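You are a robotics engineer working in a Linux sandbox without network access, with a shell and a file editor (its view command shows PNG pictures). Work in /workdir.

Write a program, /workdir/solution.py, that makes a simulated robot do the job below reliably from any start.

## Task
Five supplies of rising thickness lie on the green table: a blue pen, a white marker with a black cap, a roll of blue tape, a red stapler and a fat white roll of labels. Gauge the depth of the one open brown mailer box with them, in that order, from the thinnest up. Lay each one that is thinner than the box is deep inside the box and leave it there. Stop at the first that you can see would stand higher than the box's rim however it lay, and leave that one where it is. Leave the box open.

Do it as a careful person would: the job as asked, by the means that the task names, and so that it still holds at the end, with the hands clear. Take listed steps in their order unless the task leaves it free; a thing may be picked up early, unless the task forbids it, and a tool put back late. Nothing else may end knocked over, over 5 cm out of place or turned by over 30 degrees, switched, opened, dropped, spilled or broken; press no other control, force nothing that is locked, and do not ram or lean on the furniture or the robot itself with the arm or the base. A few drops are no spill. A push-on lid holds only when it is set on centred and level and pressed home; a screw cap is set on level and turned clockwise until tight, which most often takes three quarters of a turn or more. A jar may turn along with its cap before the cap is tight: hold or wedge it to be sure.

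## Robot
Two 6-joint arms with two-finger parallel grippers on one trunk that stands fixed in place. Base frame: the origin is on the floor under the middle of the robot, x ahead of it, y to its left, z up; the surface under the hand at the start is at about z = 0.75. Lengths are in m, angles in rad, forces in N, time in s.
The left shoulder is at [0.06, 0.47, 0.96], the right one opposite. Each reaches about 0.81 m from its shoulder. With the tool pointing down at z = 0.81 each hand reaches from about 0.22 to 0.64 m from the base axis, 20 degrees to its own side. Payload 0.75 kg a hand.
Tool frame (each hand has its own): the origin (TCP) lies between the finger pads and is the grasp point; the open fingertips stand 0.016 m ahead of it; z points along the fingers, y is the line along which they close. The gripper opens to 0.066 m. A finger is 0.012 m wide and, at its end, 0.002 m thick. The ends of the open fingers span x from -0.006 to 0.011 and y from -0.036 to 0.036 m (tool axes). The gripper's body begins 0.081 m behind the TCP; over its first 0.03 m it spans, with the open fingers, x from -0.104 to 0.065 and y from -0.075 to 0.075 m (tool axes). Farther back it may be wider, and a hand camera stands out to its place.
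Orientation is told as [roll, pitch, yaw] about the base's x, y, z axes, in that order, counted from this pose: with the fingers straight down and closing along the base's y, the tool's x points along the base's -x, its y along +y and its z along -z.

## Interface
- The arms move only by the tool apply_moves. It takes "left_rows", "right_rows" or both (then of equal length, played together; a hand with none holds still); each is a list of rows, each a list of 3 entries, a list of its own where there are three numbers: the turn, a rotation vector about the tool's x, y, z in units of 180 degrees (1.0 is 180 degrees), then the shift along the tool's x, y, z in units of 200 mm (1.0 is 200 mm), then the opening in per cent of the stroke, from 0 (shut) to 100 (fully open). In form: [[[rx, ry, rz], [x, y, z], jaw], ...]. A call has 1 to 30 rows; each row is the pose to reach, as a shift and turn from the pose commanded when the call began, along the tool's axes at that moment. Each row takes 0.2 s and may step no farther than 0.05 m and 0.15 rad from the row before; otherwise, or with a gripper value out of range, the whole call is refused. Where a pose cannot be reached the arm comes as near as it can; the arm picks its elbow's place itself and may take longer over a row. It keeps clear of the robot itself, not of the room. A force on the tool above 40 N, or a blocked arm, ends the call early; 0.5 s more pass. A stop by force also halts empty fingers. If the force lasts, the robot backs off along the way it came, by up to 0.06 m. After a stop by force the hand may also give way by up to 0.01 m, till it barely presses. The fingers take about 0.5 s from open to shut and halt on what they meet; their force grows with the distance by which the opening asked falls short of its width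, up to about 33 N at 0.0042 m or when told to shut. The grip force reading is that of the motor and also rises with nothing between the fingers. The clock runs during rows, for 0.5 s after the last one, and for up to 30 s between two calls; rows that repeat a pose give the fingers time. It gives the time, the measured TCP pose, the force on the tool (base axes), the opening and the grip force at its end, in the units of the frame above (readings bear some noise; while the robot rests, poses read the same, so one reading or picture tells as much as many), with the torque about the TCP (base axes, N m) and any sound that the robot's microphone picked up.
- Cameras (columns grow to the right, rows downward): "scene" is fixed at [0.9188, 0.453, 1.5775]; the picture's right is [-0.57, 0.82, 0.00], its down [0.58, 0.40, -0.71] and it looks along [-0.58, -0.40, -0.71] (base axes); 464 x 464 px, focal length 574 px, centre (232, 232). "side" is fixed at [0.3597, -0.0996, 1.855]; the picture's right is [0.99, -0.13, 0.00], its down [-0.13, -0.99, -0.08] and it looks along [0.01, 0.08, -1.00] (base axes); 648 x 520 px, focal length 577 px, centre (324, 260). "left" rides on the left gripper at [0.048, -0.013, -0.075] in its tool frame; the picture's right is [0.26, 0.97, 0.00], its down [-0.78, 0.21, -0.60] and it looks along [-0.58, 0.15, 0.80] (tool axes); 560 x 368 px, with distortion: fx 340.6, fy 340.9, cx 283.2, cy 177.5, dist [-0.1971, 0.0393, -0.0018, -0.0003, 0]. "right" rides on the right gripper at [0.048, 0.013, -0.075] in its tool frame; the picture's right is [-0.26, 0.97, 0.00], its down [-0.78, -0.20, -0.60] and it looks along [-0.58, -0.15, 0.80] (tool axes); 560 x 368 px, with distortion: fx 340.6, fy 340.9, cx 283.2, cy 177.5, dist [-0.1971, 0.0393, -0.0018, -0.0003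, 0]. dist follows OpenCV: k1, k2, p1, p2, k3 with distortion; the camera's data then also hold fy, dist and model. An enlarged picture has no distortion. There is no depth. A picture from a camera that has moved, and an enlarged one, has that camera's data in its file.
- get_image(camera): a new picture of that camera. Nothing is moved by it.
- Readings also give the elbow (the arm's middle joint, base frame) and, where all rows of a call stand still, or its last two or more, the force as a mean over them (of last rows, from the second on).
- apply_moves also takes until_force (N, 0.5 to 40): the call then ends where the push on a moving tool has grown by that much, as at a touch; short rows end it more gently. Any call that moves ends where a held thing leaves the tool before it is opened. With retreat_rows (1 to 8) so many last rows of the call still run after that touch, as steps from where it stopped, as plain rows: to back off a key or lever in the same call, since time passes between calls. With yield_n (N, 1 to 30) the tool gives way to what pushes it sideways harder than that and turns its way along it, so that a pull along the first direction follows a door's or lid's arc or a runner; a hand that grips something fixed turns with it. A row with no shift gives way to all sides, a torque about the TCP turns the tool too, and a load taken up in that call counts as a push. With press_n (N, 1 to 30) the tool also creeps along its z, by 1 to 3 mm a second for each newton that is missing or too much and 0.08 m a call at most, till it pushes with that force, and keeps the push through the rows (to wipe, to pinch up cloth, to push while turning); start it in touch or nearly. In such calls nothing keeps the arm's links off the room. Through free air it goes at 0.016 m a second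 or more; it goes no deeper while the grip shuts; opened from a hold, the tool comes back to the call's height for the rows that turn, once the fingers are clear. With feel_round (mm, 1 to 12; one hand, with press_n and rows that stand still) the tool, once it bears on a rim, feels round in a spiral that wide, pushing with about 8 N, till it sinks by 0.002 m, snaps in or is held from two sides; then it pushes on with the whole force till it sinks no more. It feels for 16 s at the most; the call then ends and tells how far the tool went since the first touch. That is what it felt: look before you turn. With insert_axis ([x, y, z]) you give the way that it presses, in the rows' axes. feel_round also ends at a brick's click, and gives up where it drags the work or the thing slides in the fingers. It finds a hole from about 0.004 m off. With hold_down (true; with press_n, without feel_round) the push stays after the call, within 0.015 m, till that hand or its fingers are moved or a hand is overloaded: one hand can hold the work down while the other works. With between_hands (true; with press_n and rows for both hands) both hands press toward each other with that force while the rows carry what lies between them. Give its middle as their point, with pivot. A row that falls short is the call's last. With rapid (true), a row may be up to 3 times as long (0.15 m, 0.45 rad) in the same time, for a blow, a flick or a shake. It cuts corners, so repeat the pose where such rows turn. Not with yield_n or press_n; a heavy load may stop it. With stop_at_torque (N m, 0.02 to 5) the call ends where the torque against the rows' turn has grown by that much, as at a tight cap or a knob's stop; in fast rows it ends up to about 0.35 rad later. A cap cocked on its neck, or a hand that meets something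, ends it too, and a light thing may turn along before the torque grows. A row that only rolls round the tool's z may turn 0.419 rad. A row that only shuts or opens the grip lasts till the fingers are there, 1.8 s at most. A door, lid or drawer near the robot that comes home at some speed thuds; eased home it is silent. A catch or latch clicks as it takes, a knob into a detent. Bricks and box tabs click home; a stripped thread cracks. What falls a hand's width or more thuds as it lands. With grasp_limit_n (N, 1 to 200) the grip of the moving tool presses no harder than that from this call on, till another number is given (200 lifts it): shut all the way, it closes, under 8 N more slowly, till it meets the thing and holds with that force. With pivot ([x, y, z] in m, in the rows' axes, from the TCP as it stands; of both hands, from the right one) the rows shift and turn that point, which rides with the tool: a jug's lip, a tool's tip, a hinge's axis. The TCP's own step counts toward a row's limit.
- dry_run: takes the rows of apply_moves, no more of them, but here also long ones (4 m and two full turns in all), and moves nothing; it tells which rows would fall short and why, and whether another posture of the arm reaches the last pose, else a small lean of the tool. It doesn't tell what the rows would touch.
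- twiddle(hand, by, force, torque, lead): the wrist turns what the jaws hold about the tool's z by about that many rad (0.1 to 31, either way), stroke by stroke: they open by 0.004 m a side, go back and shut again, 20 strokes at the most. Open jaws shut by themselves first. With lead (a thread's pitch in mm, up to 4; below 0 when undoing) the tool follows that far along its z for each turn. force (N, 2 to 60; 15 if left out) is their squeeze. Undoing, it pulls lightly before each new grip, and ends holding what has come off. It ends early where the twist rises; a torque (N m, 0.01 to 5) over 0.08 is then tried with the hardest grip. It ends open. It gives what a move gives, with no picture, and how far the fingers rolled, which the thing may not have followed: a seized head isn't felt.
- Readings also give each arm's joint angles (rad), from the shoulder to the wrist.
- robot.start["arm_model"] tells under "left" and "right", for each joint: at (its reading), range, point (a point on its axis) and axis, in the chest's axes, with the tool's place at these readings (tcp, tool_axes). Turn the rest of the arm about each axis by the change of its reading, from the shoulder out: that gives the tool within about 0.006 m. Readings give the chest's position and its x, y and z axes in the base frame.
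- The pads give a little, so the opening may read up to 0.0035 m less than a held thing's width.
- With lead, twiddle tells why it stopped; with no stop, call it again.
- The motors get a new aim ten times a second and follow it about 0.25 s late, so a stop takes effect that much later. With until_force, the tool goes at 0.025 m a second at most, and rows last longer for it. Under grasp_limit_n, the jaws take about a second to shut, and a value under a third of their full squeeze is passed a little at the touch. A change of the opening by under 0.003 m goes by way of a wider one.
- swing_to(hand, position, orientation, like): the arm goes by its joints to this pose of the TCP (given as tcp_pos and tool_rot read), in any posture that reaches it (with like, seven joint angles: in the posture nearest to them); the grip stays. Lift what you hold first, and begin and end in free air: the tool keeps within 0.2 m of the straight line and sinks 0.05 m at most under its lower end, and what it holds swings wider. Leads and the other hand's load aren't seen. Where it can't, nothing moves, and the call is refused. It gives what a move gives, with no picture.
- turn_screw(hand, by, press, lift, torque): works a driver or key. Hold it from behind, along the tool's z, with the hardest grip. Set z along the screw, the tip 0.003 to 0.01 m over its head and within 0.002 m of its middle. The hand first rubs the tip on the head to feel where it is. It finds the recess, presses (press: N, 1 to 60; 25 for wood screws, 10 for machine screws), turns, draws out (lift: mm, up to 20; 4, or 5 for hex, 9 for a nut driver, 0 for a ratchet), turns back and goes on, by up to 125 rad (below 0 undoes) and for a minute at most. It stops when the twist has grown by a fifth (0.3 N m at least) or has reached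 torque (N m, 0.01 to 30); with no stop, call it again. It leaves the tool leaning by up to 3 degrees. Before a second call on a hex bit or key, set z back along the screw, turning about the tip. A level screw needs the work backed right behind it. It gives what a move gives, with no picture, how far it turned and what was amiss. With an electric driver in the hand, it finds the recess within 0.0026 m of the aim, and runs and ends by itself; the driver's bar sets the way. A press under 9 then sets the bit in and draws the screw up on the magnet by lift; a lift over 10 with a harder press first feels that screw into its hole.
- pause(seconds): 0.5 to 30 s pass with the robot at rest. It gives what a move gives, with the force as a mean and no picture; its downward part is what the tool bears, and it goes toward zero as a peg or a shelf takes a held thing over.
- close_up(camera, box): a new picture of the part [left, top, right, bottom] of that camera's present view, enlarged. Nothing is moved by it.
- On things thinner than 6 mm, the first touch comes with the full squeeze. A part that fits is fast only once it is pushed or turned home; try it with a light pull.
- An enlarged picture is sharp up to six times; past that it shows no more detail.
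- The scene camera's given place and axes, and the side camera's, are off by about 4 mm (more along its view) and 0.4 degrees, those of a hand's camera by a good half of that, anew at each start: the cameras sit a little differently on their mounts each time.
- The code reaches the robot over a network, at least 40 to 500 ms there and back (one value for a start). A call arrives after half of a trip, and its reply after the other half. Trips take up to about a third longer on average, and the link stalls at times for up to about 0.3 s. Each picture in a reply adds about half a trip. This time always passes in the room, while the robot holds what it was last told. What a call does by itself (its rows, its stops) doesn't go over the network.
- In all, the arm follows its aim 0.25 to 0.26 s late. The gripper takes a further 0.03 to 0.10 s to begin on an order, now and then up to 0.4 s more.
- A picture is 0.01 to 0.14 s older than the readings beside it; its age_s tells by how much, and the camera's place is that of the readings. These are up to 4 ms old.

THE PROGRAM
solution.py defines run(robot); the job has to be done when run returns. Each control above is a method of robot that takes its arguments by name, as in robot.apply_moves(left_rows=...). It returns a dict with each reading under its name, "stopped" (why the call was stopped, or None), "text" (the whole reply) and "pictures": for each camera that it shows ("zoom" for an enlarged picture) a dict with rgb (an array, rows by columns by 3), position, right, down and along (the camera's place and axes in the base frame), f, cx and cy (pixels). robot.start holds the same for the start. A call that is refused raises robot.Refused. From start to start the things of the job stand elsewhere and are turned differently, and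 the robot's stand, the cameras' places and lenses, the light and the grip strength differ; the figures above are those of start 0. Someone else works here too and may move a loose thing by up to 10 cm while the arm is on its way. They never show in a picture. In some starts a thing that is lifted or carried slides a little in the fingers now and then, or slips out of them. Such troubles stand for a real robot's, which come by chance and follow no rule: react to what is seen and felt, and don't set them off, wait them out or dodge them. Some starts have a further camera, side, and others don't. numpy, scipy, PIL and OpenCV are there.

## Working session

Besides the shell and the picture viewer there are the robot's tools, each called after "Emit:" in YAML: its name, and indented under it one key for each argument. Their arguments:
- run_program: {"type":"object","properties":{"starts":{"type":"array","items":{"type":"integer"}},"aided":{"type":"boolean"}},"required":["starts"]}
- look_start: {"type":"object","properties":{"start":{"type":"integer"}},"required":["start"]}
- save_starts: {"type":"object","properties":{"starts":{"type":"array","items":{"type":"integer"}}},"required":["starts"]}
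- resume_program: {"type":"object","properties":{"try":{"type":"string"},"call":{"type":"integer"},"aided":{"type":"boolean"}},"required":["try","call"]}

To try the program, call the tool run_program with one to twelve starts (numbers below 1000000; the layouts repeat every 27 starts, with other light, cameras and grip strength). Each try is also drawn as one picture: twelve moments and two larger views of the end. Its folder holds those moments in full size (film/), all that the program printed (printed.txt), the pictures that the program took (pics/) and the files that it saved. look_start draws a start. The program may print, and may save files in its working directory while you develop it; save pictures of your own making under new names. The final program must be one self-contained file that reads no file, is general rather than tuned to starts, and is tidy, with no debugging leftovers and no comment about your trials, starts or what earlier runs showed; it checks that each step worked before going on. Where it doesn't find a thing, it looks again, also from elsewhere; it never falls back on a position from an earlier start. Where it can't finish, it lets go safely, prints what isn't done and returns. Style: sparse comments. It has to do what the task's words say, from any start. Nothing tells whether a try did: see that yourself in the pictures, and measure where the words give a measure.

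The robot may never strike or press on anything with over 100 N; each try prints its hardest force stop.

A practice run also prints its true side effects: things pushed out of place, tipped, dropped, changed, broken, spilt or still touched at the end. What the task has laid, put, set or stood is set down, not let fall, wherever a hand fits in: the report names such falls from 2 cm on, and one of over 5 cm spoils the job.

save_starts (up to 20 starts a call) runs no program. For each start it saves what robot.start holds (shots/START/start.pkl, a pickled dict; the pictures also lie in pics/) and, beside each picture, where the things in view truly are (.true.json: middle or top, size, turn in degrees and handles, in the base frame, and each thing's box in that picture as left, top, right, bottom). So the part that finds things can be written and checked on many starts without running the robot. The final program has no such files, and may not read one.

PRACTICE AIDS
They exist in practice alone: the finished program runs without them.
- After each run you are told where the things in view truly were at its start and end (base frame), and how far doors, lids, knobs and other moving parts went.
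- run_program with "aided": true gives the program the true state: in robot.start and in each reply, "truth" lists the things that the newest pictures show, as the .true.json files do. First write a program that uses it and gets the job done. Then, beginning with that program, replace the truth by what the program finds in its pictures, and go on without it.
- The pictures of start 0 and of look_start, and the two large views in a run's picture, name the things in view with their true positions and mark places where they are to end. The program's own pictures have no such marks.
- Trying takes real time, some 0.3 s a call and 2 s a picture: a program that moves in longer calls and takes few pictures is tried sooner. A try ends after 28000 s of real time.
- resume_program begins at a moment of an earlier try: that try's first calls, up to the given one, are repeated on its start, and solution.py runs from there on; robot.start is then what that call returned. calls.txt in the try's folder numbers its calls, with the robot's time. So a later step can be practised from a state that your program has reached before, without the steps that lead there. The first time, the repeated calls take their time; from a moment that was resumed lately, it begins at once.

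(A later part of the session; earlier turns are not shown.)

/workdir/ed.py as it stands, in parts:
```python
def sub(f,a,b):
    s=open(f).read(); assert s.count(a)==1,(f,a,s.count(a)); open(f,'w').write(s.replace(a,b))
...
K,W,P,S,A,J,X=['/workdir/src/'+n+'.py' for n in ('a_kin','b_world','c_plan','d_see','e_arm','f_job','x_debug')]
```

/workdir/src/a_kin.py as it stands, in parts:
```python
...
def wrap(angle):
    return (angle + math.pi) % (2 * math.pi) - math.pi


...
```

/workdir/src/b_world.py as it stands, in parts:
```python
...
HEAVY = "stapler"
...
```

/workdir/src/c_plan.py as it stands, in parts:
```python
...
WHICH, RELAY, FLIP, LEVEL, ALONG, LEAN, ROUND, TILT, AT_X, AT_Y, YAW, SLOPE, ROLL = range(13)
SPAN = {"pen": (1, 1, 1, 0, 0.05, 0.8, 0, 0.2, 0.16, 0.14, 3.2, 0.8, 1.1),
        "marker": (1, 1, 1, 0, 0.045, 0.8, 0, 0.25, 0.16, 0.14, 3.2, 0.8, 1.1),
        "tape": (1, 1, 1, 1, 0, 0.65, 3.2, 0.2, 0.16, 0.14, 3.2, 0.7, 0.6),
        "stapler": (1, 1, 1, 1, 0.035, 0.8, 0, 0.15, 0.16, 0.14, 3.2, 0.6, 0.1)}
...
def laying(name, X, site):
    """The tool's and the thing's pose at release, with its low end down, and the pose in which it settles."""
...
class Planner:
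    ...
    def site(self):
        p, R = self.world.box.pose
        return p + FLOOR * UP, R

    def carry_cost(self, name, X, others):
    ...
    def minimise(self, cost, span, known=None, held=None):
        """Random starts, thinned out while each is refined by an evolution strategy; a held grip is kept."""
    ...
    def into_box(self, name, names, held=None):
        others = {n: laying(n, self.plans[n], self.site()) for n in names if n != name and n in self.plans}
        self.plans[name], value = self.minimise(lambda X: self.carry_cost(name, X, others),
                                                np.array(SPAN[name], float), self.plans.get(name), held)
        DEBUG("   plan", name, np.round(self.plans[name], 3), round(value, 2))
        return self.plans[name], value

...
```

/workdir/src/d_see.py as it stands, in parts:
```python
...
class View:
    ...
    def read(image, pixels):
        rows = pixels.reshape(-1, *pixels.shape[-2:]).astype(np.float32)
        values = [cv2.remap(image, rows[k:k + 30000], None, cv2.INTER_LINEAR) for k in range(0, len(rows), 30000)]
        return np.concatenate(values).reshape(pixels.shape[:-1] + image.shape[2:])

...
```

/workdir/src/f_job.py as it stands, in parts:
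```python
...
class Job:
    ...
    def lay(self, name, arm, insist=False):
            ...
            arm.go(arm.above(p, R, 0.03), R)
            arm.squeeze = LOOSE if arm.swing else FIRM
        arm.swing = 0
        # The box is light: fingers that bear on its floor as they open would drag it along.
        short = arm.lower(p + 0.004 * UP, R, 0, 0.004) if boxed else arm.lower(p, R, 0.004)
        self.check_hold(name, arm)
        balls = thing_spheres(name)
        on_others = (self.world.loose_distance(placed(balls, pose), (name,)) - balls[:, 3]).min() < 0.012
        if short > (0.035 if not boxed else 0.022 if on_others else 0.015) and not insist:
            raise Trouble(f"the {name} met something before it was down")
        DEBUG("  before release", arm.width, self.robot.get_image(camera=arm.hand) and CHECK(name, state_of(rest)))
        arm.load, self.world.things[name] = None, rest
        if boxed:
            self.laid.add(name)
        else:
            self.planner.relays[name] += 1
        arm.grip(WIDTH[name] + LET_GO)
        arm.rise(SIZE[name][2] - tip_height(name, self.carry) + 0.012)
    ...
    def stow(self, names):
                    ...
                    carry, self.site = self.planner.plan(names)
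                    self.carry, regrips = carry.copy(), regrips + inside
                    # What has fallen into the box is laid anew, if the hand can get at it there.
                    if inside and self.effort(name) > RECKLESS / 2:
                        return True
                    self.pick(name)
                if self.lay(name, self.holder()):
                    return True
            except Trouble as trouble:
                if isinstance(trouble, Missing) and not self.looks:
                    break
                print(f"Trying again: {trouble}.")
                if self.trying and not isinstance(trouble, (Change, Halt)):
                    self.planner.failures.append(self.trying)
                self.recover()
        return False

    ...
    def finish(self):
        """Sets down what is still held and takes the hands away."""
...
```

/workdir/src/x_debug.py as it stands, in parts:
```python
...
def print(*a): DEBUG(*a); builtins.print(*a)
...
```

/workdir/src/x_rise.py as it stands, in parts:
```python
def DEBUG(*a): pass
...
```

```bash
cd /workdir && cat src/c_plan.py; cat ed.py mk.sh low.sh; ls runs | tail -12
```

```text
# ---------------------------------------------------------------- grasps and places

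# A carry is one row of numbers: which hand, how it grips, and how the thing lies when let go.
WHICH, RELAY, FLIP, LEVEL, ALONG, LEAN, ROUND, TILT, AT_X, AT_Y, YAW, SLOPE, ROLL = range(13)
SPAN = {"pen": (1, 1, 1, 0, 0.05, 0.8, 0, 0.2, 0.16, 0.14, 3.2, 0.8, 1.1),
        "marker": (1, 1, 1, 0, 0.045, 0.8, 0, 0.25, 0.16, 0.14, 3.2, 0.8, 1.1),
        "tape": (1, 1, 1, 1, 0, 0.65, 3.2, 0.2, 0.16, 0.14, 3.2, 0.7, 0.6),
        "stapler": (1, 1, 1, 1, 0.035, 0.8, 0, 0.15, 0.16, 0.14, 3.2, 0.6, 0.1)}
TIP_HEIGHT = {"pen": (0, 0), "marker": (0, 0), "tape": (0, 0.006), "stapler": (0, 0.024)}
WIDTH = {"pen": 0.01, "marker": 0.018, "tape": 0.018, "stapler": 0.038}
OPEN = {"pen": 0.046, "marker": 0.054, "tape": 0.054, "stapler": STROKE}
LET_GO = 0.018
RELAY_COST = 1.2
SIGHTLINE = np.array([-0.46, 0, 0.88])


def hand_of(carry):
    return "left" if carry[WHICH] > 0 else "right"


def tip_height(name, X):
    return np.where(X[..., LEVEL] > 0, *TIP_HEIGHT[name][::-1])


def grip_pose(name, X):
    """The tool's pose in the frame of the thing that it holds."""
    lean, height = X[..., LEAN], tip_height(name, X)
    R = turn(1, lean) @ DOWN @ turn(2, math.pi * (X[..., FLIP] > 0))
    tip = np.stack([X[..., ALONG], 0 * lean, height + 0.007 * abs(np.sin(lean))], -1)
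    if name == "tape":
        tip[..., 1] = (SIZE[name][0] / 2 + BORE[name]) / 2
        tip[..., 0] = -np.tan(lean) * (SIZE[name][2] - height) / 2
    return tip - TIP * R[..., 2], R


def pick_pose(name, X, pose):
    if name in BORE:
        pose = pose[0], turn(2, X[..., ROUND])
    p, R = grip_pose(name, X)
    tip, R = p + TIP * R[..., 2], turn(0, X[..., TILT]) @ R
    return compose(pose, (tip + abs(X[..., TILT, None]) * OPEN[name] / 2 * UP - TIP * R[..., 2], R))


def laying(name, X, site):
    """The tool's and the thing's pose at release, with its low end down, and the pose in which it settles."""
    length, width, height = SIZE[name]
    R = site[1] @ turn(2, X[..., YAW]) @ turn(0, X[..., ROLL]) @ turn(1, X[..., SLOPE])
    uphill = -R[..., 2] * (1, 1, 0) if name in BORE else R[..., 0] * R[..., 2:, 0] * (1, 1, 0)
    uphill /= norm(uphill)[..., None] + 1e-9
    sine = norm(R[..., 2, :2]) if name in BORE else abs(R[..., 2, 0])
    cosine = np.sqrt(1 - sine ** 2)
    under = length / 2 * sine + height / 2 * cosine
    p, G = compose((-R[..., 2] * height / 2, R), grip_pose(name, X))
    corners = np.array([(x, y * (WIDTH[name] + LET_GO) / 2, TIP) for x in (-0.006, 0.008) for y in (-1, 1)])
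    rise = np.maximum(under, -placed(corners, (p, G))[..., 2].min(-1))
    foot = site[0] + (X[..., [AT_X, AT_Y, AT_Y]] @ (site[1] * (1, 1, 0)).T - p + 0.05 * G[..., 2]) * (1, 1, 0)
    middle = foot + rise[..., None] * UP
    rest = (foot + uphill * (length / 2 * (1 - cosine) + height / 2 * sine)[..., None] * 0.8,
            turn(2, np.arctan2(R[..., 1, 0], R[..., 0, 0])))
    return (middle + p, G), (middle - R[..., 2] * height / 2, R), rest, rise - height / 2


def worry(gap, wanted):
    t = np.maximum(1 - gap / wanted, 0)
    return 8 * np.minimum(t, 1) ** 3 + 24 * np.maximum(t - 1, 0)


def overlap(name, gap):
    """Cost of a thing coming to lie near or on others in the box; on the tape, the stapler would reach the rim."""
    if name == "stapler":
        return np.interp(gap, (-0.026, -0.019, 0, 0.008, 0.018, 0.035), (18, 8, 6, 3.6, 0.9, 0))
    return 0.15 * worry(np.maximum(gap, -0.005), 0.03)


def crowding(first, first_rest, second, second_rest, second_tool):
    """Cost of a thing lying in the way of a later thing or of the hand that brings it."""
    def gap(balls, pose):
        C = (placed(balls, pose) - first_rest[0][..., None, :]) @ first_rest[1]
        return (thing_distance(first, C) - balls[:, 3]).min(-1)

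    return (overlap(second, gap(thing_spheres(second), second_rest))
            + worry(gap(tool_spheres("left", WIDTH[second] + LET_GO), second_tool), 0.022))


class Planner:
    """Chooses hand, grip and place for each thing by a stochastic search."""

    def __init__(self, world, rng):
        self.world, self.rng = world, rng
        self.plans, self.values, self.failures = {}, {}, []
        self.relays, self.detours = dict.fromkeys(SPAN, 0), np.zeros(2)

    def posture_cost(self, name, X, pose, gap, floor):
        cost = np.zeros(len(X))
        for hand, sign in SIDE.items():
            mine = (X[:, WHICH] > 0) == (sign > 0)
            if not mine.any():
                continue
            p, R = pose[0][mine], pose[1][mine]
            q, _ = inverse(hand, p, R)
            margin = np.minimum(q - Q_LOW, Q_HIGH - q)
            beyond = norm(p - HAND * R[..., 2] - shoulder(hand)) - (UPPER + FORE)
            tool = tool_spheres(hand, gap)
            C, r = arm_spheres(hand, q, tool)
            n = len(tool)
            fixed = np.minimum((self.world.fixed_distance(C) - r).min(1),
                               (self.world.box.distance(C[:, :n] + 0.035 * UP) - r[:n]).min(1))
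            cost[mine] = (worry(fixed, 0.04) + worry(self_clearance(hand, q), 0.01)
                          + 0.5 * worry(np.delete(margin, 2, 1).min(1), 0.15) + worry(Q_HIGH[2] + 0.1 - q[:, 2], 0.1)
                          + worry(margin[:, 2] - 0.02, 0.22) + 300 * np.maximum(beyond, 0)
                          + worry((self.world.loose_distance(C[:, :n], (name,)) - r[:n]).min(1), 0.022)
                          + worry((C[:, FINGERS:, 2] - r[FINGERS:]).min(1) - floor, 0.025))
        for p, R in self.failures:
            cost += 1.5 * np.exp(-(norm(pose[0] - p) / 0.04) ** 2 - 3 * ((pose[1] - R) ** 2).sum((1, 2)))
        return cost

    def grip_cost(self, name, X):
        body = np.vstack([tool_spheres(hand, 0)[FINGERS:] for hand in SIDE])
        p, R = grip_pose(name, X)
        C = placed(body, (p, R))
        lever = X[:, ALONG] / (0.025 if name == "stapler" else 0.045)
        return (worry((thing_distance(name, C) - body[:, 3]).min(1), 0.012) + lever ** 2 + 0.4 * X[:, LEAN] ** 2
                + 0.5 * worry((C[..., 2] - body[:, 3]).min(1), 0.025) + 0.4 * (X[:, LEVEL] > 0)
                + 0.4 * worry(-R[:, 2] @ SIGHTLINE, 0.6))

    def pick_cost(self, name, X, pose):
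        p, R = pick_pose(name, X, pose)
        shoulders = np.where(X[:, [WHICH]] > 0, shoulder("left"), shoulder("right"))
        burden = worry(0.6 - norm((p - HAND * R[..., 2] - shoulders)[:, :2]), 0.08) * (name == HEAVY)
        return self.posture_cost(name, X, (p, R), OPEN[name], TABLE) + 5 * abs(X[:, TILT]) + burden

    def lay_cost(self, name, X, site):
        tool, pose, rest, sink = laying(name, X, site)
        balls = thing_spheres(name)
        C, r = np.hstack([placed(balls, pose), placed(balls, rest)]), np.tile(balls[:, 3], 2)
        gaps = self.world.loose_distance(C, (name,)) - r
        gap, sink = gaps.min(1), sink + np.clip(0.006 - gaps[:, :len(balls)].min(1), 0, 0.008)
        return (self.posture_cost(name, X, tool, WIDTH[name] + LET_GO, site[0][2])
                + (overlap(name, gap) if site[0][2] > TABLE else worry(gap, 0.03))
                + worry((self.world.box.distance(C) - r).min(1), 0.028)
                + np.interp(sink, (0, 0.014, 0.037, 0.14), (0, 0.6, 2.9, 54)) + 0.2 * X[:, ROLL] ** 2), tool, rest

    def site(self):
        p, R = self.world.box.pose
        return p + FLOOR * UP, R

    def carry_cost(self, name, X, others):
        cost, tool, rest = self.lay_cost(name, X, self.site())
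        balls = thing_spheres(name)
        cost += worry((self.world.box.inset(placed(balls, rest)) - balls[:, 3]).min(1), 0.015)
        for other, (other_tool, _, other_rest, _) in others.items():
            pair = (name, rest, other, other_rest, other_tool), (other, other_rest, name, rest, tool)
            cost += crowding(*pair[ORDER.index(other) < ORDER.index(name)])
        direct = X[:, RELAY] < 0
        cost += (X[:, RELAY] > 0) * (RELAY_COST * 2 ** self.relays[name] + np.where(X[:, WHICH] > 0, *self.detours))
        if direct.any():
            cost[direct] += self.pick_cost(name, X[direct], self.world.things[name])
        return cost + self.grip_cost(name, X)

    def minimise(self, cost, span, known=None, held=None):
        """Random starts, thinned out while each is refined by an evolution strategy; a held grip is kept."""
        if held is not None:
            grip = np.where(np.arange(len(span)) < AT_X, held, 0)
            X, value = self.minimise(lambda X: cost(X + grip), span * (np.arange(len(span)) >= AT_X), held - grip)
            return X + grip, value
        X = self.rng.uniform(-span, span, (6000, len(span)))
        X[:, [TILT, SLOPE, ROLL]] *= self.rng.uniform(size=(len(X), 3))
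        f = np.concatenate([cost(part) for part in np.split(X, 6)])
        group = (X[:, :LEVEL] > 0) @ 2 ** np.arange(LEVEL)
        kinds = np.unique(group)
        X = X[np.concatenate([np.argsort(f + 1e9 * (group != k))[:48 // len(kinds)] for k in kinds])]
        if known is not None:
            X = np.vstack([X, known, known])
            X[-2:, RELAY] = span[RELAY], -span[RELAY]
        scale = span * (np.arange(len(span)) >= ALONG)
        scale[[ROUND, YAW]] *= 0.5
        limit = np.where(np.isin(np.arange(len(span)), (ROUND, YAW)), np.inf, span)
        weights = np.log(5.5 / np.arange(1, 6))
        weights /= weights.sum()
        best, value = X.copy(), cost(X)
        spread = np.tile(np.eye(len(span)) * 0.17 ** 2, (len(X), 1, 1))
        for keep, rounds in ((len(X), 12), (20, 14), (6, 24)):
            order = np.argsort(value)[:keep]
            X, best, value, spread = X[order], best[order], value[order], spread[order]
            each = np.arange(len(X))
            for _ in range(rounds):
                steps = self.rng.normal(size=(len(X), 18, len(span))) @ np.swapaxes(np.linalg.cholesky(spread), 1, 2)
                Y = np.clip(X[:, None] + steps * scale, -limit, limit)
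                f = cost(Y.reshape(-1, len(span))).reshape(Y.shape[:2])
                top = np.argsort(f, 1)[:, :5]
                better = f[each, top[:, 0]] < value
                best[better], value[better] = Y[each, top[:, 0]][better], f[each, top[:, 0]][better]
                steps = steps[each[:, None], top]
                X = weights @ Y[each[:, None], top]
                spread = 0.75 * spread + 0.25 * np.swapaxes(steps, 1, 2) * weights @ steps
        return best[value.argmin()], value.min()

    def into_box(self, name, names, held=None):
        others = {n: laying(n, self.plans[n], self.site()) for n in names if n != name and n in self.plans}
        self.plans[name], value = self.minimise(lambda X: self.carry_cost(name, X, others),
                                                np.array(SPAN[name], float), self.plans.get(name), held)
        DEBUG("   plan", name, np.round(self.plans[name], 3), round(value, 2))
        return self.plans[name], value

    def onto_table(self, name, onward=None, held=None):
        """A carry to a bare part of the table, from where the onward carry can take the thing."""
        site = flat_pose(0.36, 0, 0)
        span = np.array(SPAN[name], float)
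        span[[RELAY, AT_X, AT_Y, SLOPE, ROLL]] = 0, 0.2, 0.42, 0, 0
        balls = thing_spheres(name)

        def cost(X):
            total, _, rest = self.lay_cost(name, X, site)
            total += worry((self.world.lookup(self.world.bare, placed(balls, rest)) - balls[:, 3]).min(1), 0.03)
            if held is None:
                total += self.grip_cost(name, X) + self.pick_cost(name, X, self.world.things[name])
            if onward is not None:
                Y, taken = np.tile(onward, (len(X), 1)), []
                Y[:, TILT] = 0
                for around in np.arange(6) * math.pi / 3 if name in BORE else [0]:
                    Y[:, ROUND] = around
                    taken.append(self.pick_cost(name, Y, rest))
                total += 1.5 * np.min(taken, 0)
            return total

        X, value = self.minimise(cost, span, held=held)
        DEBUG("   relay", name, np.round(X, 3), round(value, 2))
        return (X, site), value

    def plan(self, names):
        """The next carry of the first of these things, chosen so that room is left for the others."""
        fresh = any(name not in self.plans for name in names)
        for name in names[::-1] * (2 if fresh else 1):
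            X, self.values[name] = self.into_box(name, names)
        options, value = [], self.values[name]
        while True:
            k, relay = int(X[WHICH] <= 0), X[RELAY] > 0
            step, detour = self.onto_table(name, X) if relay else ((X, self.site()), 0)
            surprise = detour - self.detours[k] * relay
            options.append((value + surprise, X, step))
            if surprise < 1.5 or len(options) == 4:
                break
            self.detours[k] = detour
            X, value = self.into_box(name, names)
        self.detours[:] = 0
        self.values[name], self.plans[name], step = min(options, key=lambda option: option[0])
        return step

    def replan(self, names, held, committed):
        """Another way for a held thing: into the box if its grip suits that, else back to the table."""
        before = self.plans[names[0]]
        X, value = self.into_box(names[0], names, held)
        if value < max(4, self.values[names[0]] + (12 if committed else 2)):
            return X, self.site()
        self.plans[names[0]] = before
        return self.onto_table(names[0], before, held)[0]

    def backstop(self, hand):
        """A free place, a place straight ahead of it with the fingertips at the lid's back, and the tool's axes."""
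        hinge, axes = compose(self.world.box.pose, (HINGE, lid_axes(OPEN_LID + 0.025)))
        along, up, *angles = self.rng.uniform((-0.13, 0.2, -1.1, -1.1, -3.2), (0.13, 0.275, 1.1, 1.1, 3.2), (6000, 5)).T
        R = axes @ turn(0, angles[0]) @ turn(1, angles[1]) @ turn(2, angles[2])
        p = hinge + np.c_[along, up, 0 * up - 0.005] @ axes.T - TIP * R[..., 2]
        back = p - 0.055 * axes[:, 2]
        q = np.array([inverse(hand, place, R)[0] for place in (back, p)])
        space = Space(self.world, hand, 0.004)
        usable = np.flatnonzero((np.minimum(q - Q_LOW, Q_HIGH - q).min((0, 2)) > 0.08) & (q[1, :, 2] > STRETCHED))
        if len(usable):
            k = usable[np.argmin(space.strain(q[0, usable]) + 0.3 * space.strain(q[1, usable]) - 4 * up[usable]
                                 + 0.1 * abs(q[0, usable, 5]))]
            DEBUG("   backstop", len(usable), np.round([along[k], up[k], R[k][:, 2] @ axes[:, 2]], 2), np.round(q[1, k], 2), (space.clearances(q[:, k]) * 1000).round()[:, :3].ravel())
            if space.clearances(q[:1, k]).min() > 0.025:
                return back[k], p[k], R[k]
        return None

    def lookout(self, target):
        """A hand and a free pose from which its camera sees the target."""
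        options = []
        for hand in SIDE:
            yaw, lean, roll, far = self.rng.uniform((-3.2, -0.9, -0.5, 0.14), (3.2, 0.9, 0.5, 0.3), (1500, 4)).T
            R = turn(2, yaw) @ turn(1, lean) @ turn(0, roll) @ DOWN
            sightline = R @ (SIGHTLINE + (0, 0.125 * SIDE[hand], 0))
            p = target - sightline * far[:, None]
            q, ok = inverse(hand, p, R)
            hidden = self.world.box.hides(target + 0 * p, p - 0.1 * sightline)
            cost = (Space(self.world, hand).strain(q) + 100 * ~ok + 5 * hidden + 2 * sightline[:, 2] - 3 * far
                    + 0.1 * abs(q[:, 5]))
            options.append((cost.min(), hand, p[cost.argmin()], R[cost.argmin()]))
        return min(options, key=lambda option: option[0])[1:]
def sub(f,a,b):
    s=open(f).read(); assert s.count(a)==1,(f,a,s.count(a)); open(f,'w').write(s.replace(a,b))
def between(f,a,b,new):
    s=open(f).read(); i=s.index(a); j=s.index(b,i); open(f,'w').write(s[:i]+new+s[j:])
K,W,P,S,A,J,X=['/workdir/src/'+n+'.py' for n in ('a_kin','b_world','c_plan','d_see','e_arm','f_job','x_debug')]
cat src/a_kin.py src/b_world.py src/c_plan.py src/d_see.py src/e_arm.py src/f_job.py > all.tmp
if [ "$1" = final ]; then grep -v -E '^\s*DEBUG\(' all.tmp > solution.py; else cat all.tmp src/x_debug.py > solution.py; fi
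rm all.tmp; python -c "import solution"
sh show.sh $1 | grep -v -E "spot|in hand|^ +\[|^STOP|^stopped|relaxed" | awk '/^   plan /{p=$0;next} /lower/{z=$0; sub(/\].*/,"",z); n=split(z,a," "); l=l" "$2":"a[n]"/"$NF;next} {if(p!="")print p; p=""; if(l!="")print "   lower" l; l=""; print}' | tr -d ']' | cut -c1-165
035_start134
035_start89
036_start89
037_start89
038_start116
038_start118
038_start120
038_start121
038_start122
038_start123
038_start124
038_start132
```

```bash
cd /workdir && sh low.sh runs/038_start124 | sed -n '/===== stapler/,$p' | head -90; cat show.sh; ls runs/038_start124 | head -80
```

```text
===== stapler
go left room [  45.   28.  103. 1012. ends [ 47. 124. len 915 s e [-0.24  2.14
box [0.567 0.022 [176.3 112.2 0.0801 0.61 False | err [4. 1. 0.3 lid 112.2
   plan stapler [ 0.969  1.     0.206 -0.017 -0.001  0.168  0.    -0.025  0.053 -0.051 -1.037 -0.    -0.008 1.28
   relay stapler [-0.91   0.    -0.738 -0.471  0.009  0.005  0.    -0.056 -0.074  0.061 -3.979  0.     0.    0.54
go right room [   2.   36.   71. 1012. ends [83.  2. len 831 s e [0.3 1.9
  follow stapler [ 3.3  3.4 -0.1  3.4 0.3 0.48 | err [ 2. -1. -1 tilt 0 z [0.75, 0.782
   lower 14:15.2/5.4 11:11.3/5.0 8:8.3/6.4 5:5.5/6.6 2:2.3/5.6 -1:0.4/9.5 -4:0.2/14.4
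  width 0.0376 short 0.2
  lay at [0.293 0.054 2.304 0.75  sink 0.0
go right room [15. 41. 67. 19. ends [15. 51. len 1395 s e [0.95 0.69
box [0.567 0.018 [176.2 112.  0.0805 0.49 False | err [ 4. -3. 0.2 lid 112.2
  swing -0.0 0 planned slope 0.0 | err [-3.  0. 0 tilt 7 z [0.825, 0.871
go right room [41. 35. 68. 72. ends [50. 41. len 69 s e [1.02 0.8 
   lower 14:18./6.7 11:15.4/7.1 8:15.1/9.9 5:12.8/10.6 2:10.1/12.5 -1:8.9/10.8 -4:8.7/11.9 -7:8.5/15.1
  before release 0.0297 | err [-5. -7. 0 tilt 1 z [0.752, 0.785
  follow stapler [-1.4 14.8  2.4  2.8 0.33 0.56 | err [-7.  7. 2 tilt 0 z [0.75, 0.782
go right room [  45.   31.   78. 1012. ends [59. 83. len 825 s e [-0.24  2.14
box [0.567 0.019 [176.2 111.9 0.0806 0.61 False | err [ 4. -2. 0.2 lid 112.2
   plan stapler [ 0.969 -1.     0.206 -0.017 -0.002  0.166  0.    -0.     0.053 -0.052 -1.029 -0.    -0.03  0.12
go left room [  48.   38.  111. 1012. ends [124.  65. len 477 s e [0.44 1.69
  follow stapler [-0.2  5.9 -2.4  7.2 0.48 0.48 | err [-7.  6. -3 tilt 0 z [0.75, 0.782
   lower 14:15./6.1 11:10.5/5.1 8:8.2/5.2 5:5./5.8 2:1.7/6.1 -1:-0.3/8.8 -4:-0.3/14.0
  width 0.0377 short -0.3
  lay at [0.522 0.067 2.046 0.753 sink 0.001
go left room [43. 39. 63. 40. ends [44. 50. len 576 s e [0.96 0.67
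box [0.567 0.021 [176.4 112.2 0.0804 0.53 False | err [4. 0. 0.4 lid 112.2
  swing -0.0 0 planned slope -0.0 | err [0. 3. -2 tilt 3 z [0.802, 0.842
go left room [33. 38. 64. 53. ends [49. 33. len 72 s e [1.03 0.77
   lower 14:30.4/12.9
Trying again: the stapler met something before it was down.
   plan stapler [ 0.969  0.     0.206 -0.017 -0.002  0.166  0.    -0.     0.058 -0.048  2.104 -0.234  0.1   1.05
  lay at [ 0.519  0.066 -1.127  0.753 sink 0.016
box [0.568 0.019 [176.1 112.2 0.0811 0.57 False | err [ 5. -2. 0.1 lid 112.8
  swing 0.0 0 planned slope -0.23 | err [-7. 16. 176 tilt 0 z [0.753, 0.786
go left room [20. 43. 50. 45. ends [43. 20. len 414 s e [1.05 0.66
   lower 14:18.3/10.8 11:16.6/6.3 8:15.5/5.3 5:14.3/11.8 2:12.3/14.2
  before release 0.0352 | err [ -7. -11. -5 tilt 4 z [0.753, 0.788
  follow stapler [ 7.  10.7  0.1 -1.4 0.3 0.56 | err [-1. -1. -4 tilt 0 z [0.753, 0.785
go left room [  49.   53.   59. 1012. ends [ 72. 124. len 972 s e [-0.24  2.14
box [0.576 0.013 [176.5 175.8 0.0806 0.57 True | err [5. 6. 0.5 lid 172.4
Done.
grep -v -E "^(left_|right_|chest|t:|stops|.*joints allow)" $1/log.txt | cut -c1-190
calls.txt
film
film.png
log.txt
pics
printed.txt
r000_start.pkl
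r005_side.pkl
r006_scene.pkl
r008_left.pkl
r020_left.pkl
r024_side.pkl
r025_scene.pkl
r026_left.pkl
r036_left.pkl
r039_left.pkl
r041_side.pkl
r042_scene.pkl
r044_left.pkl
r056_left.pkl
r059_side.pkl
r060_scene.pkl
r061_left.pkl
r069_left.pkl
r073_left.pkl
r076_side.pkl
r077_scene.pkl
r079_left.pkl
r089_left.pkl
r094_side.pkl
r095_scene.pkl
r096_left.pkl
r102_left.pkl
r107_left.pkl
r109_side.pkl
r110_scene.pkl
r111_side.pkl
r112_scene.pkl
r114_left.pkl
r125_left.pkl
r129_side.pkl
r130_scene.pkl
r131_left.pkl
r137_left.pkl
r141_left.pkl
r144_side.pkl
r145_scene.pkl
r148_right.pkl
r159_right.pkl
r166_side.pkl
r167_scene.pkl
r168_right.pkl
r179_right.pkl
r183_right.pkl
r186_side.pkl
r187_scene.pkl
r189_left.pkl
r200_left.pkl
r206_side.pkl
r207_scene.pkl
r208_left.pkl
r212_side.pkl
r213_scene.pkl
r214_left.pkl
r223_left.pkl
r227_left.pkl
r232_side.pkl
r233_scene.pkl
solution.py
```

```bash
cd /workdir && sh low.sh runs/038_start120 | sed -n '/===== stapler/,$p' | head -60; cat t_lid.py v_pics.py
```

```text
===== stapler
go left room [  40.   41.   95. 1012. ends [ 40. 124. len 918 s e [-0.24  2.14
box [0.595 0.004 [236.6 108.  0.0801 0.46 False | err [-2.  1. 0.6 lid 112.4
   plan stapler [-0.988 -0.438 -0.362  0.141  0.006 -0.372  0.     0.     0.081 -0.022  2.48   0.001 -0.047 0.61
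go right room [  46.   37.   92. 1012. ends [124.  63. len 558 s e [0.15 2.19
  follow stapler [ 1.5 -0.9  6.8  2.8 0.32 0.42 | err [4. 4. 6 tilt 0 z [0.75, 0.782
   lower 14:15.7/5.6 11:11.5/6.5 8:8.9/6.5 5:4.4/5.0 2:1.6/5.8 -1:-0.8/6.4
  width 0.0327 short -0.8
  lay at [ 0.55  -0.048  0.326  0.753 sink 0.0
go right room [34. 39. 81. 41. ends [72. 34. len 720 s e [0.89 0.76
box [0.595 0.004 [236.7 108.2 0.0803 0.38 False | err [-2.  1. 0.7 lid 112.4
  swing 0.0 0 planned slope 0.0 | err [28. 11. 6 tilt 16 z [0.821, 0.894
go right room [31. 38. 65. 51. ends [33. 31. len 99 s e [1.04 0.7 
   lower 14:18.5/7.0 11:15.7/5.8 8:8./4.6 5:6.4/4.6 2:5.6/6.2 -1:4.4/8.5 -4:4.1/9.5 -7:3.6/10.2
  before release 0.035 | err [-4.  3. 6 tilt 1 z [0.753, 0.786
  follow stapler [12.4  8.3 -4.3  5.7 0.35 0.56 | err [ 9. 11. 1 tilt 0 z [0.753, 0.785
go right room [  46.   27.   59. 1012. ends [ 51. 124. len 930 s e [-0.24  2.14
box [0.597 0.005 [236.4 107.9 0.0804 0.46 False | err [-2.  2. 0.4 lid 115.8
Done.
import pickle,glob,sys,os
for run in sys.argv[1:]:
    last=None
    for f in sorted(glob.glob(f'runs/{run}/r*.pkl')):
        d=pickle.load(open(f,'rb')); T=d.get('truth') or []
        top=d['all'].get('top',{}).get('top'); lid=d['all'].get('mailer box lid',{}).get('now')
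        if last is None or top!=last[0] or (lid and last[1] and abs(lid-last[1])>.4): print(run,prev if last else '','->',os.path.basename(f),top,lid); last=top,lid
        prev=os.path.basename(f)
from lib import *
ims=[]
for a in sys.argv[1:]:
    run,n=a.split(':'); f,g=runpic('runs/'+run,int(n)); im=cv2.imread(g); im=cv2.resize(im,(460,int(460*im.shape[0]/im.shape[1])),interpolation=cv2.INTER_AREA); cv2.putText(im,a,(4,14),0,.5,(255,0,255),1); ims.append(im)
cv2.imwrite('v/c2.png',grid(ims,3))
```

```bash
cd /workdir && python t_lid.py 038_start124 && python - <<'E'
from ed import *
sub(S,'''        rows = pixels.reshape(-1, *pixels.shape[-2:]).astype(np.float32)
''','''        if not pixels.size:
            return np.zeros(pixels.shape[:-1] + image.shape[2:])
        rows = pixels.reshape(-1, *pixels.shape[-2:]).astype(np.float32)
''')
sub(J,'''        if short > (0.035 if not boxed else 0.022 if on_others else 0.015) and not insist:
''','''        # A stapler that has slid down in the fingers reaches the floor early.
        leeway = 0.035 if not boxed else 0.022 if on_others else 0.05 if name == HEAVY else 0.015
        if short > leeway and not insist:
''')
sub(P,'''    def into_box(self, name, names, held=None):
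        others = {n: laying(n, self.plans[n], self.site()) for n in names if n != name and n in self.plans}
        self.plans[name], value = self.minimise(lambda X: self.carry_cost(name, X, others),
                                                np.array(SPAN[name], float), self.plans.get(name), held)
''','''    def into_box(self, name, names, held=None, turn_cost=0):
        def cost(X):
            return self.carry_cost(name, X, others) + (turn_cost and turn_cost * abs(wrap(X[:, YAW] - held[YAW])))

        others = {n: laying(n, self.plans[n], self.site()) for n in names if n != name and n in self.plans}
        self.plans[name], value = self.minimise(cost, np.array(SPAN[name], float), self.plans.get(name), held)
''')
sub(P,'''        X, value = self.into_box(names[0], names, held)
''','''        X, value = self.into_box(names[0], names, held, 1.5 if committed else 0)
''')
E
grep -n "world.box" src/e_arm.py src/b_world.py | head -20
```

```text
038_start124  -> r000_start.pkl [0.563, 0.021, 0.753] 112.2
038_start124 r208_left.pkl -> r212_side.pkl [0.563, 0.021, 0.753] 112.8
038_start124 r214_left.pkl -> r223_left.pkl [0.563, 0.021, 0.753] 172.4
038_start124 r227_left.pkl -> r232_side.pkl [0.571, 0.007, 0.753] 172.4
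src/b_world.py:232:        (C, r), box = arm_spheres(self.hand, q[None], self.tool), self.world.box
```

```bash
cd /workdir && python v_pics.py 038_start124:223 038_start124:227 038_start124:232 038_start124:212 038_start124:213 038_start124:233; sed -n '222,236p' runs/038_start124/calls.txt | cut -c1-200; cat runs/038_start124/printed.txt | tail; tail -12 runs/038_start124/log.txt | cut -c1-200
```

```text
222 468.1 s apply_moves
223 468.4 s get_image
224 470.1 s apply_moves
225 471.6 s apply_moves
226 473.8 s apply_moves
227 474.1 s get_image
228 481.1 s apply_moves
229 487.9 s apply_moves
230 492.9 s apply_moves
231 494.2 s apply_moves
232 494.4 s get_image
233 494.9 s get_image
The box is 80 mm deep: it takes the pen, marker, tape, stapler.
Trying again: the stapler met something before it was down.
Done.
      [227 left t=474 cpu=93]
  follow stapler [ 7.  10.7  0.1 -1.4] 0.3 0.56 | err [-1. -1.] -4 tilt 0 z [0.753, 0.785]
go left room [  49.   53.   59. 1012.] ends [ 72. 124.] len 972 s e [-0.24  2.14]
      [232 side t=494 cpu=93]
      [233 scene t=494 cpu=93]
box [0.576 0.013] [176.5 175.8] 0.0806 0.57 True | err [5. 6.] 0.5 lid 172.4
  spot tape [0.65  0.061 0.    0.75 ] 1.62 | err [ 1. -1.] 0 tilt 0 z [0.753, 0.778]
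  spot stapler [0.528 0.073 5.229 0.75 ] 1.28 | err [ 1. -5.] -0 tilt 0 z [0.753, 0.785]
  spot labels [ 0.27  -0.351  0.     0.75 ] 1.25 | err [-1. -1.] 0 tilt 0 z [0.75, 0.856]
  spot marker [ 0.582 -0.06   3.536  0.75 ] 1.37 | err [ 3. -2.] -0 tilt 36 z [0.748, 0.775]
  spot pen [0.48  0.009 5.19  0.75 ] 1.21 | err [-2. -1.] 0 tilt 72 z [0.752, 0.766]
Done.
```

View /workdir/v/c2.png

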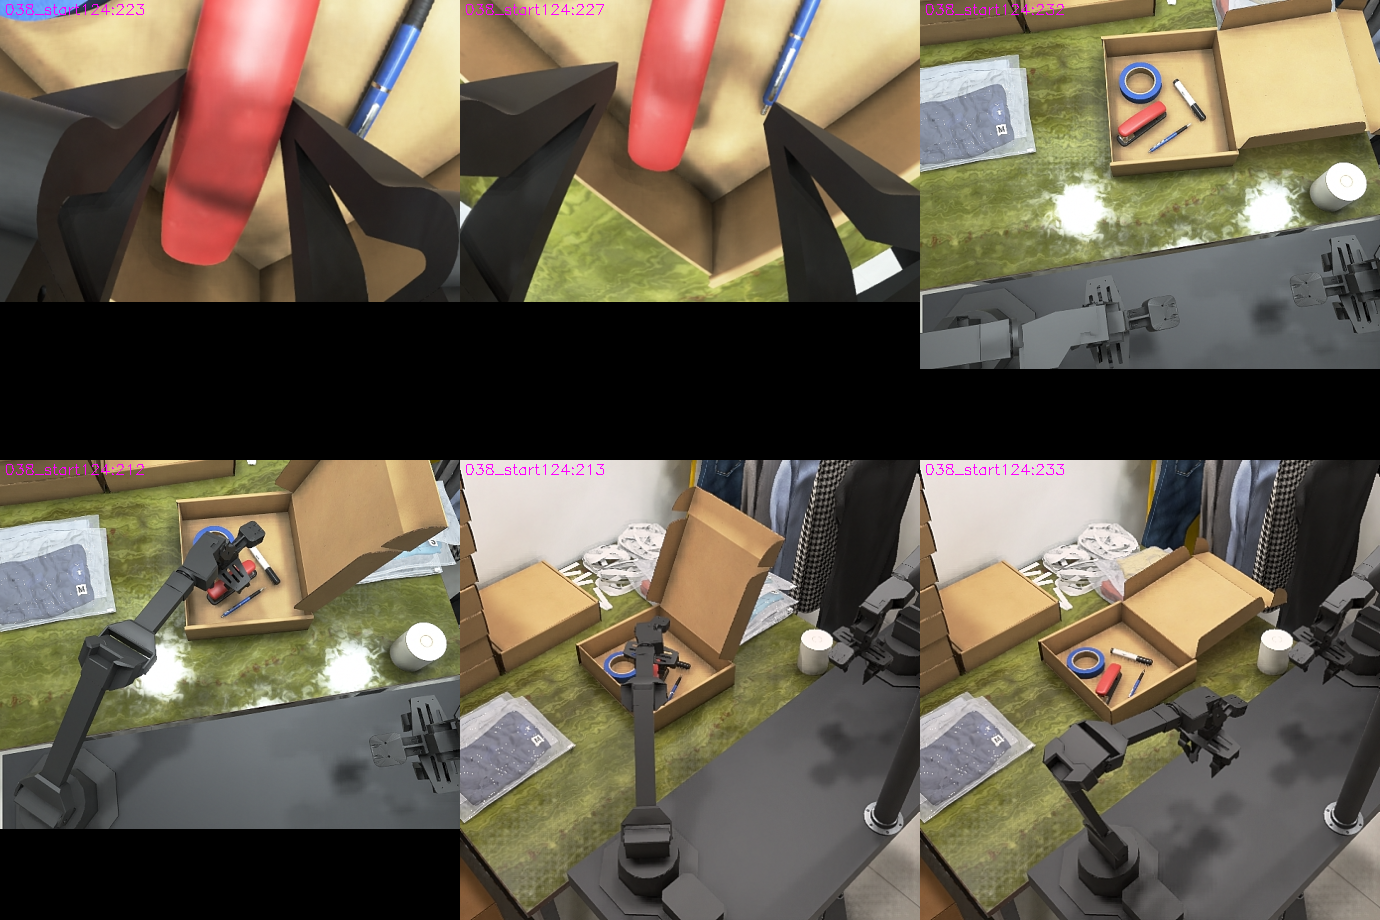

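```bash
cd /workdir && python - <<'E'
from ed import *
sub(J,'''    except Trouble as trouble:
        print(f"Not done: {trouble}.")
    finally:
        job.finish()''','''    except Exception as trouble:
        DEBUG(traceback.format_exc())
        print(f"Not done: {trouble}.")
    if job.world.box:
        job.finish()''')
E
sh mk.sh
```

```text
(no output)
```

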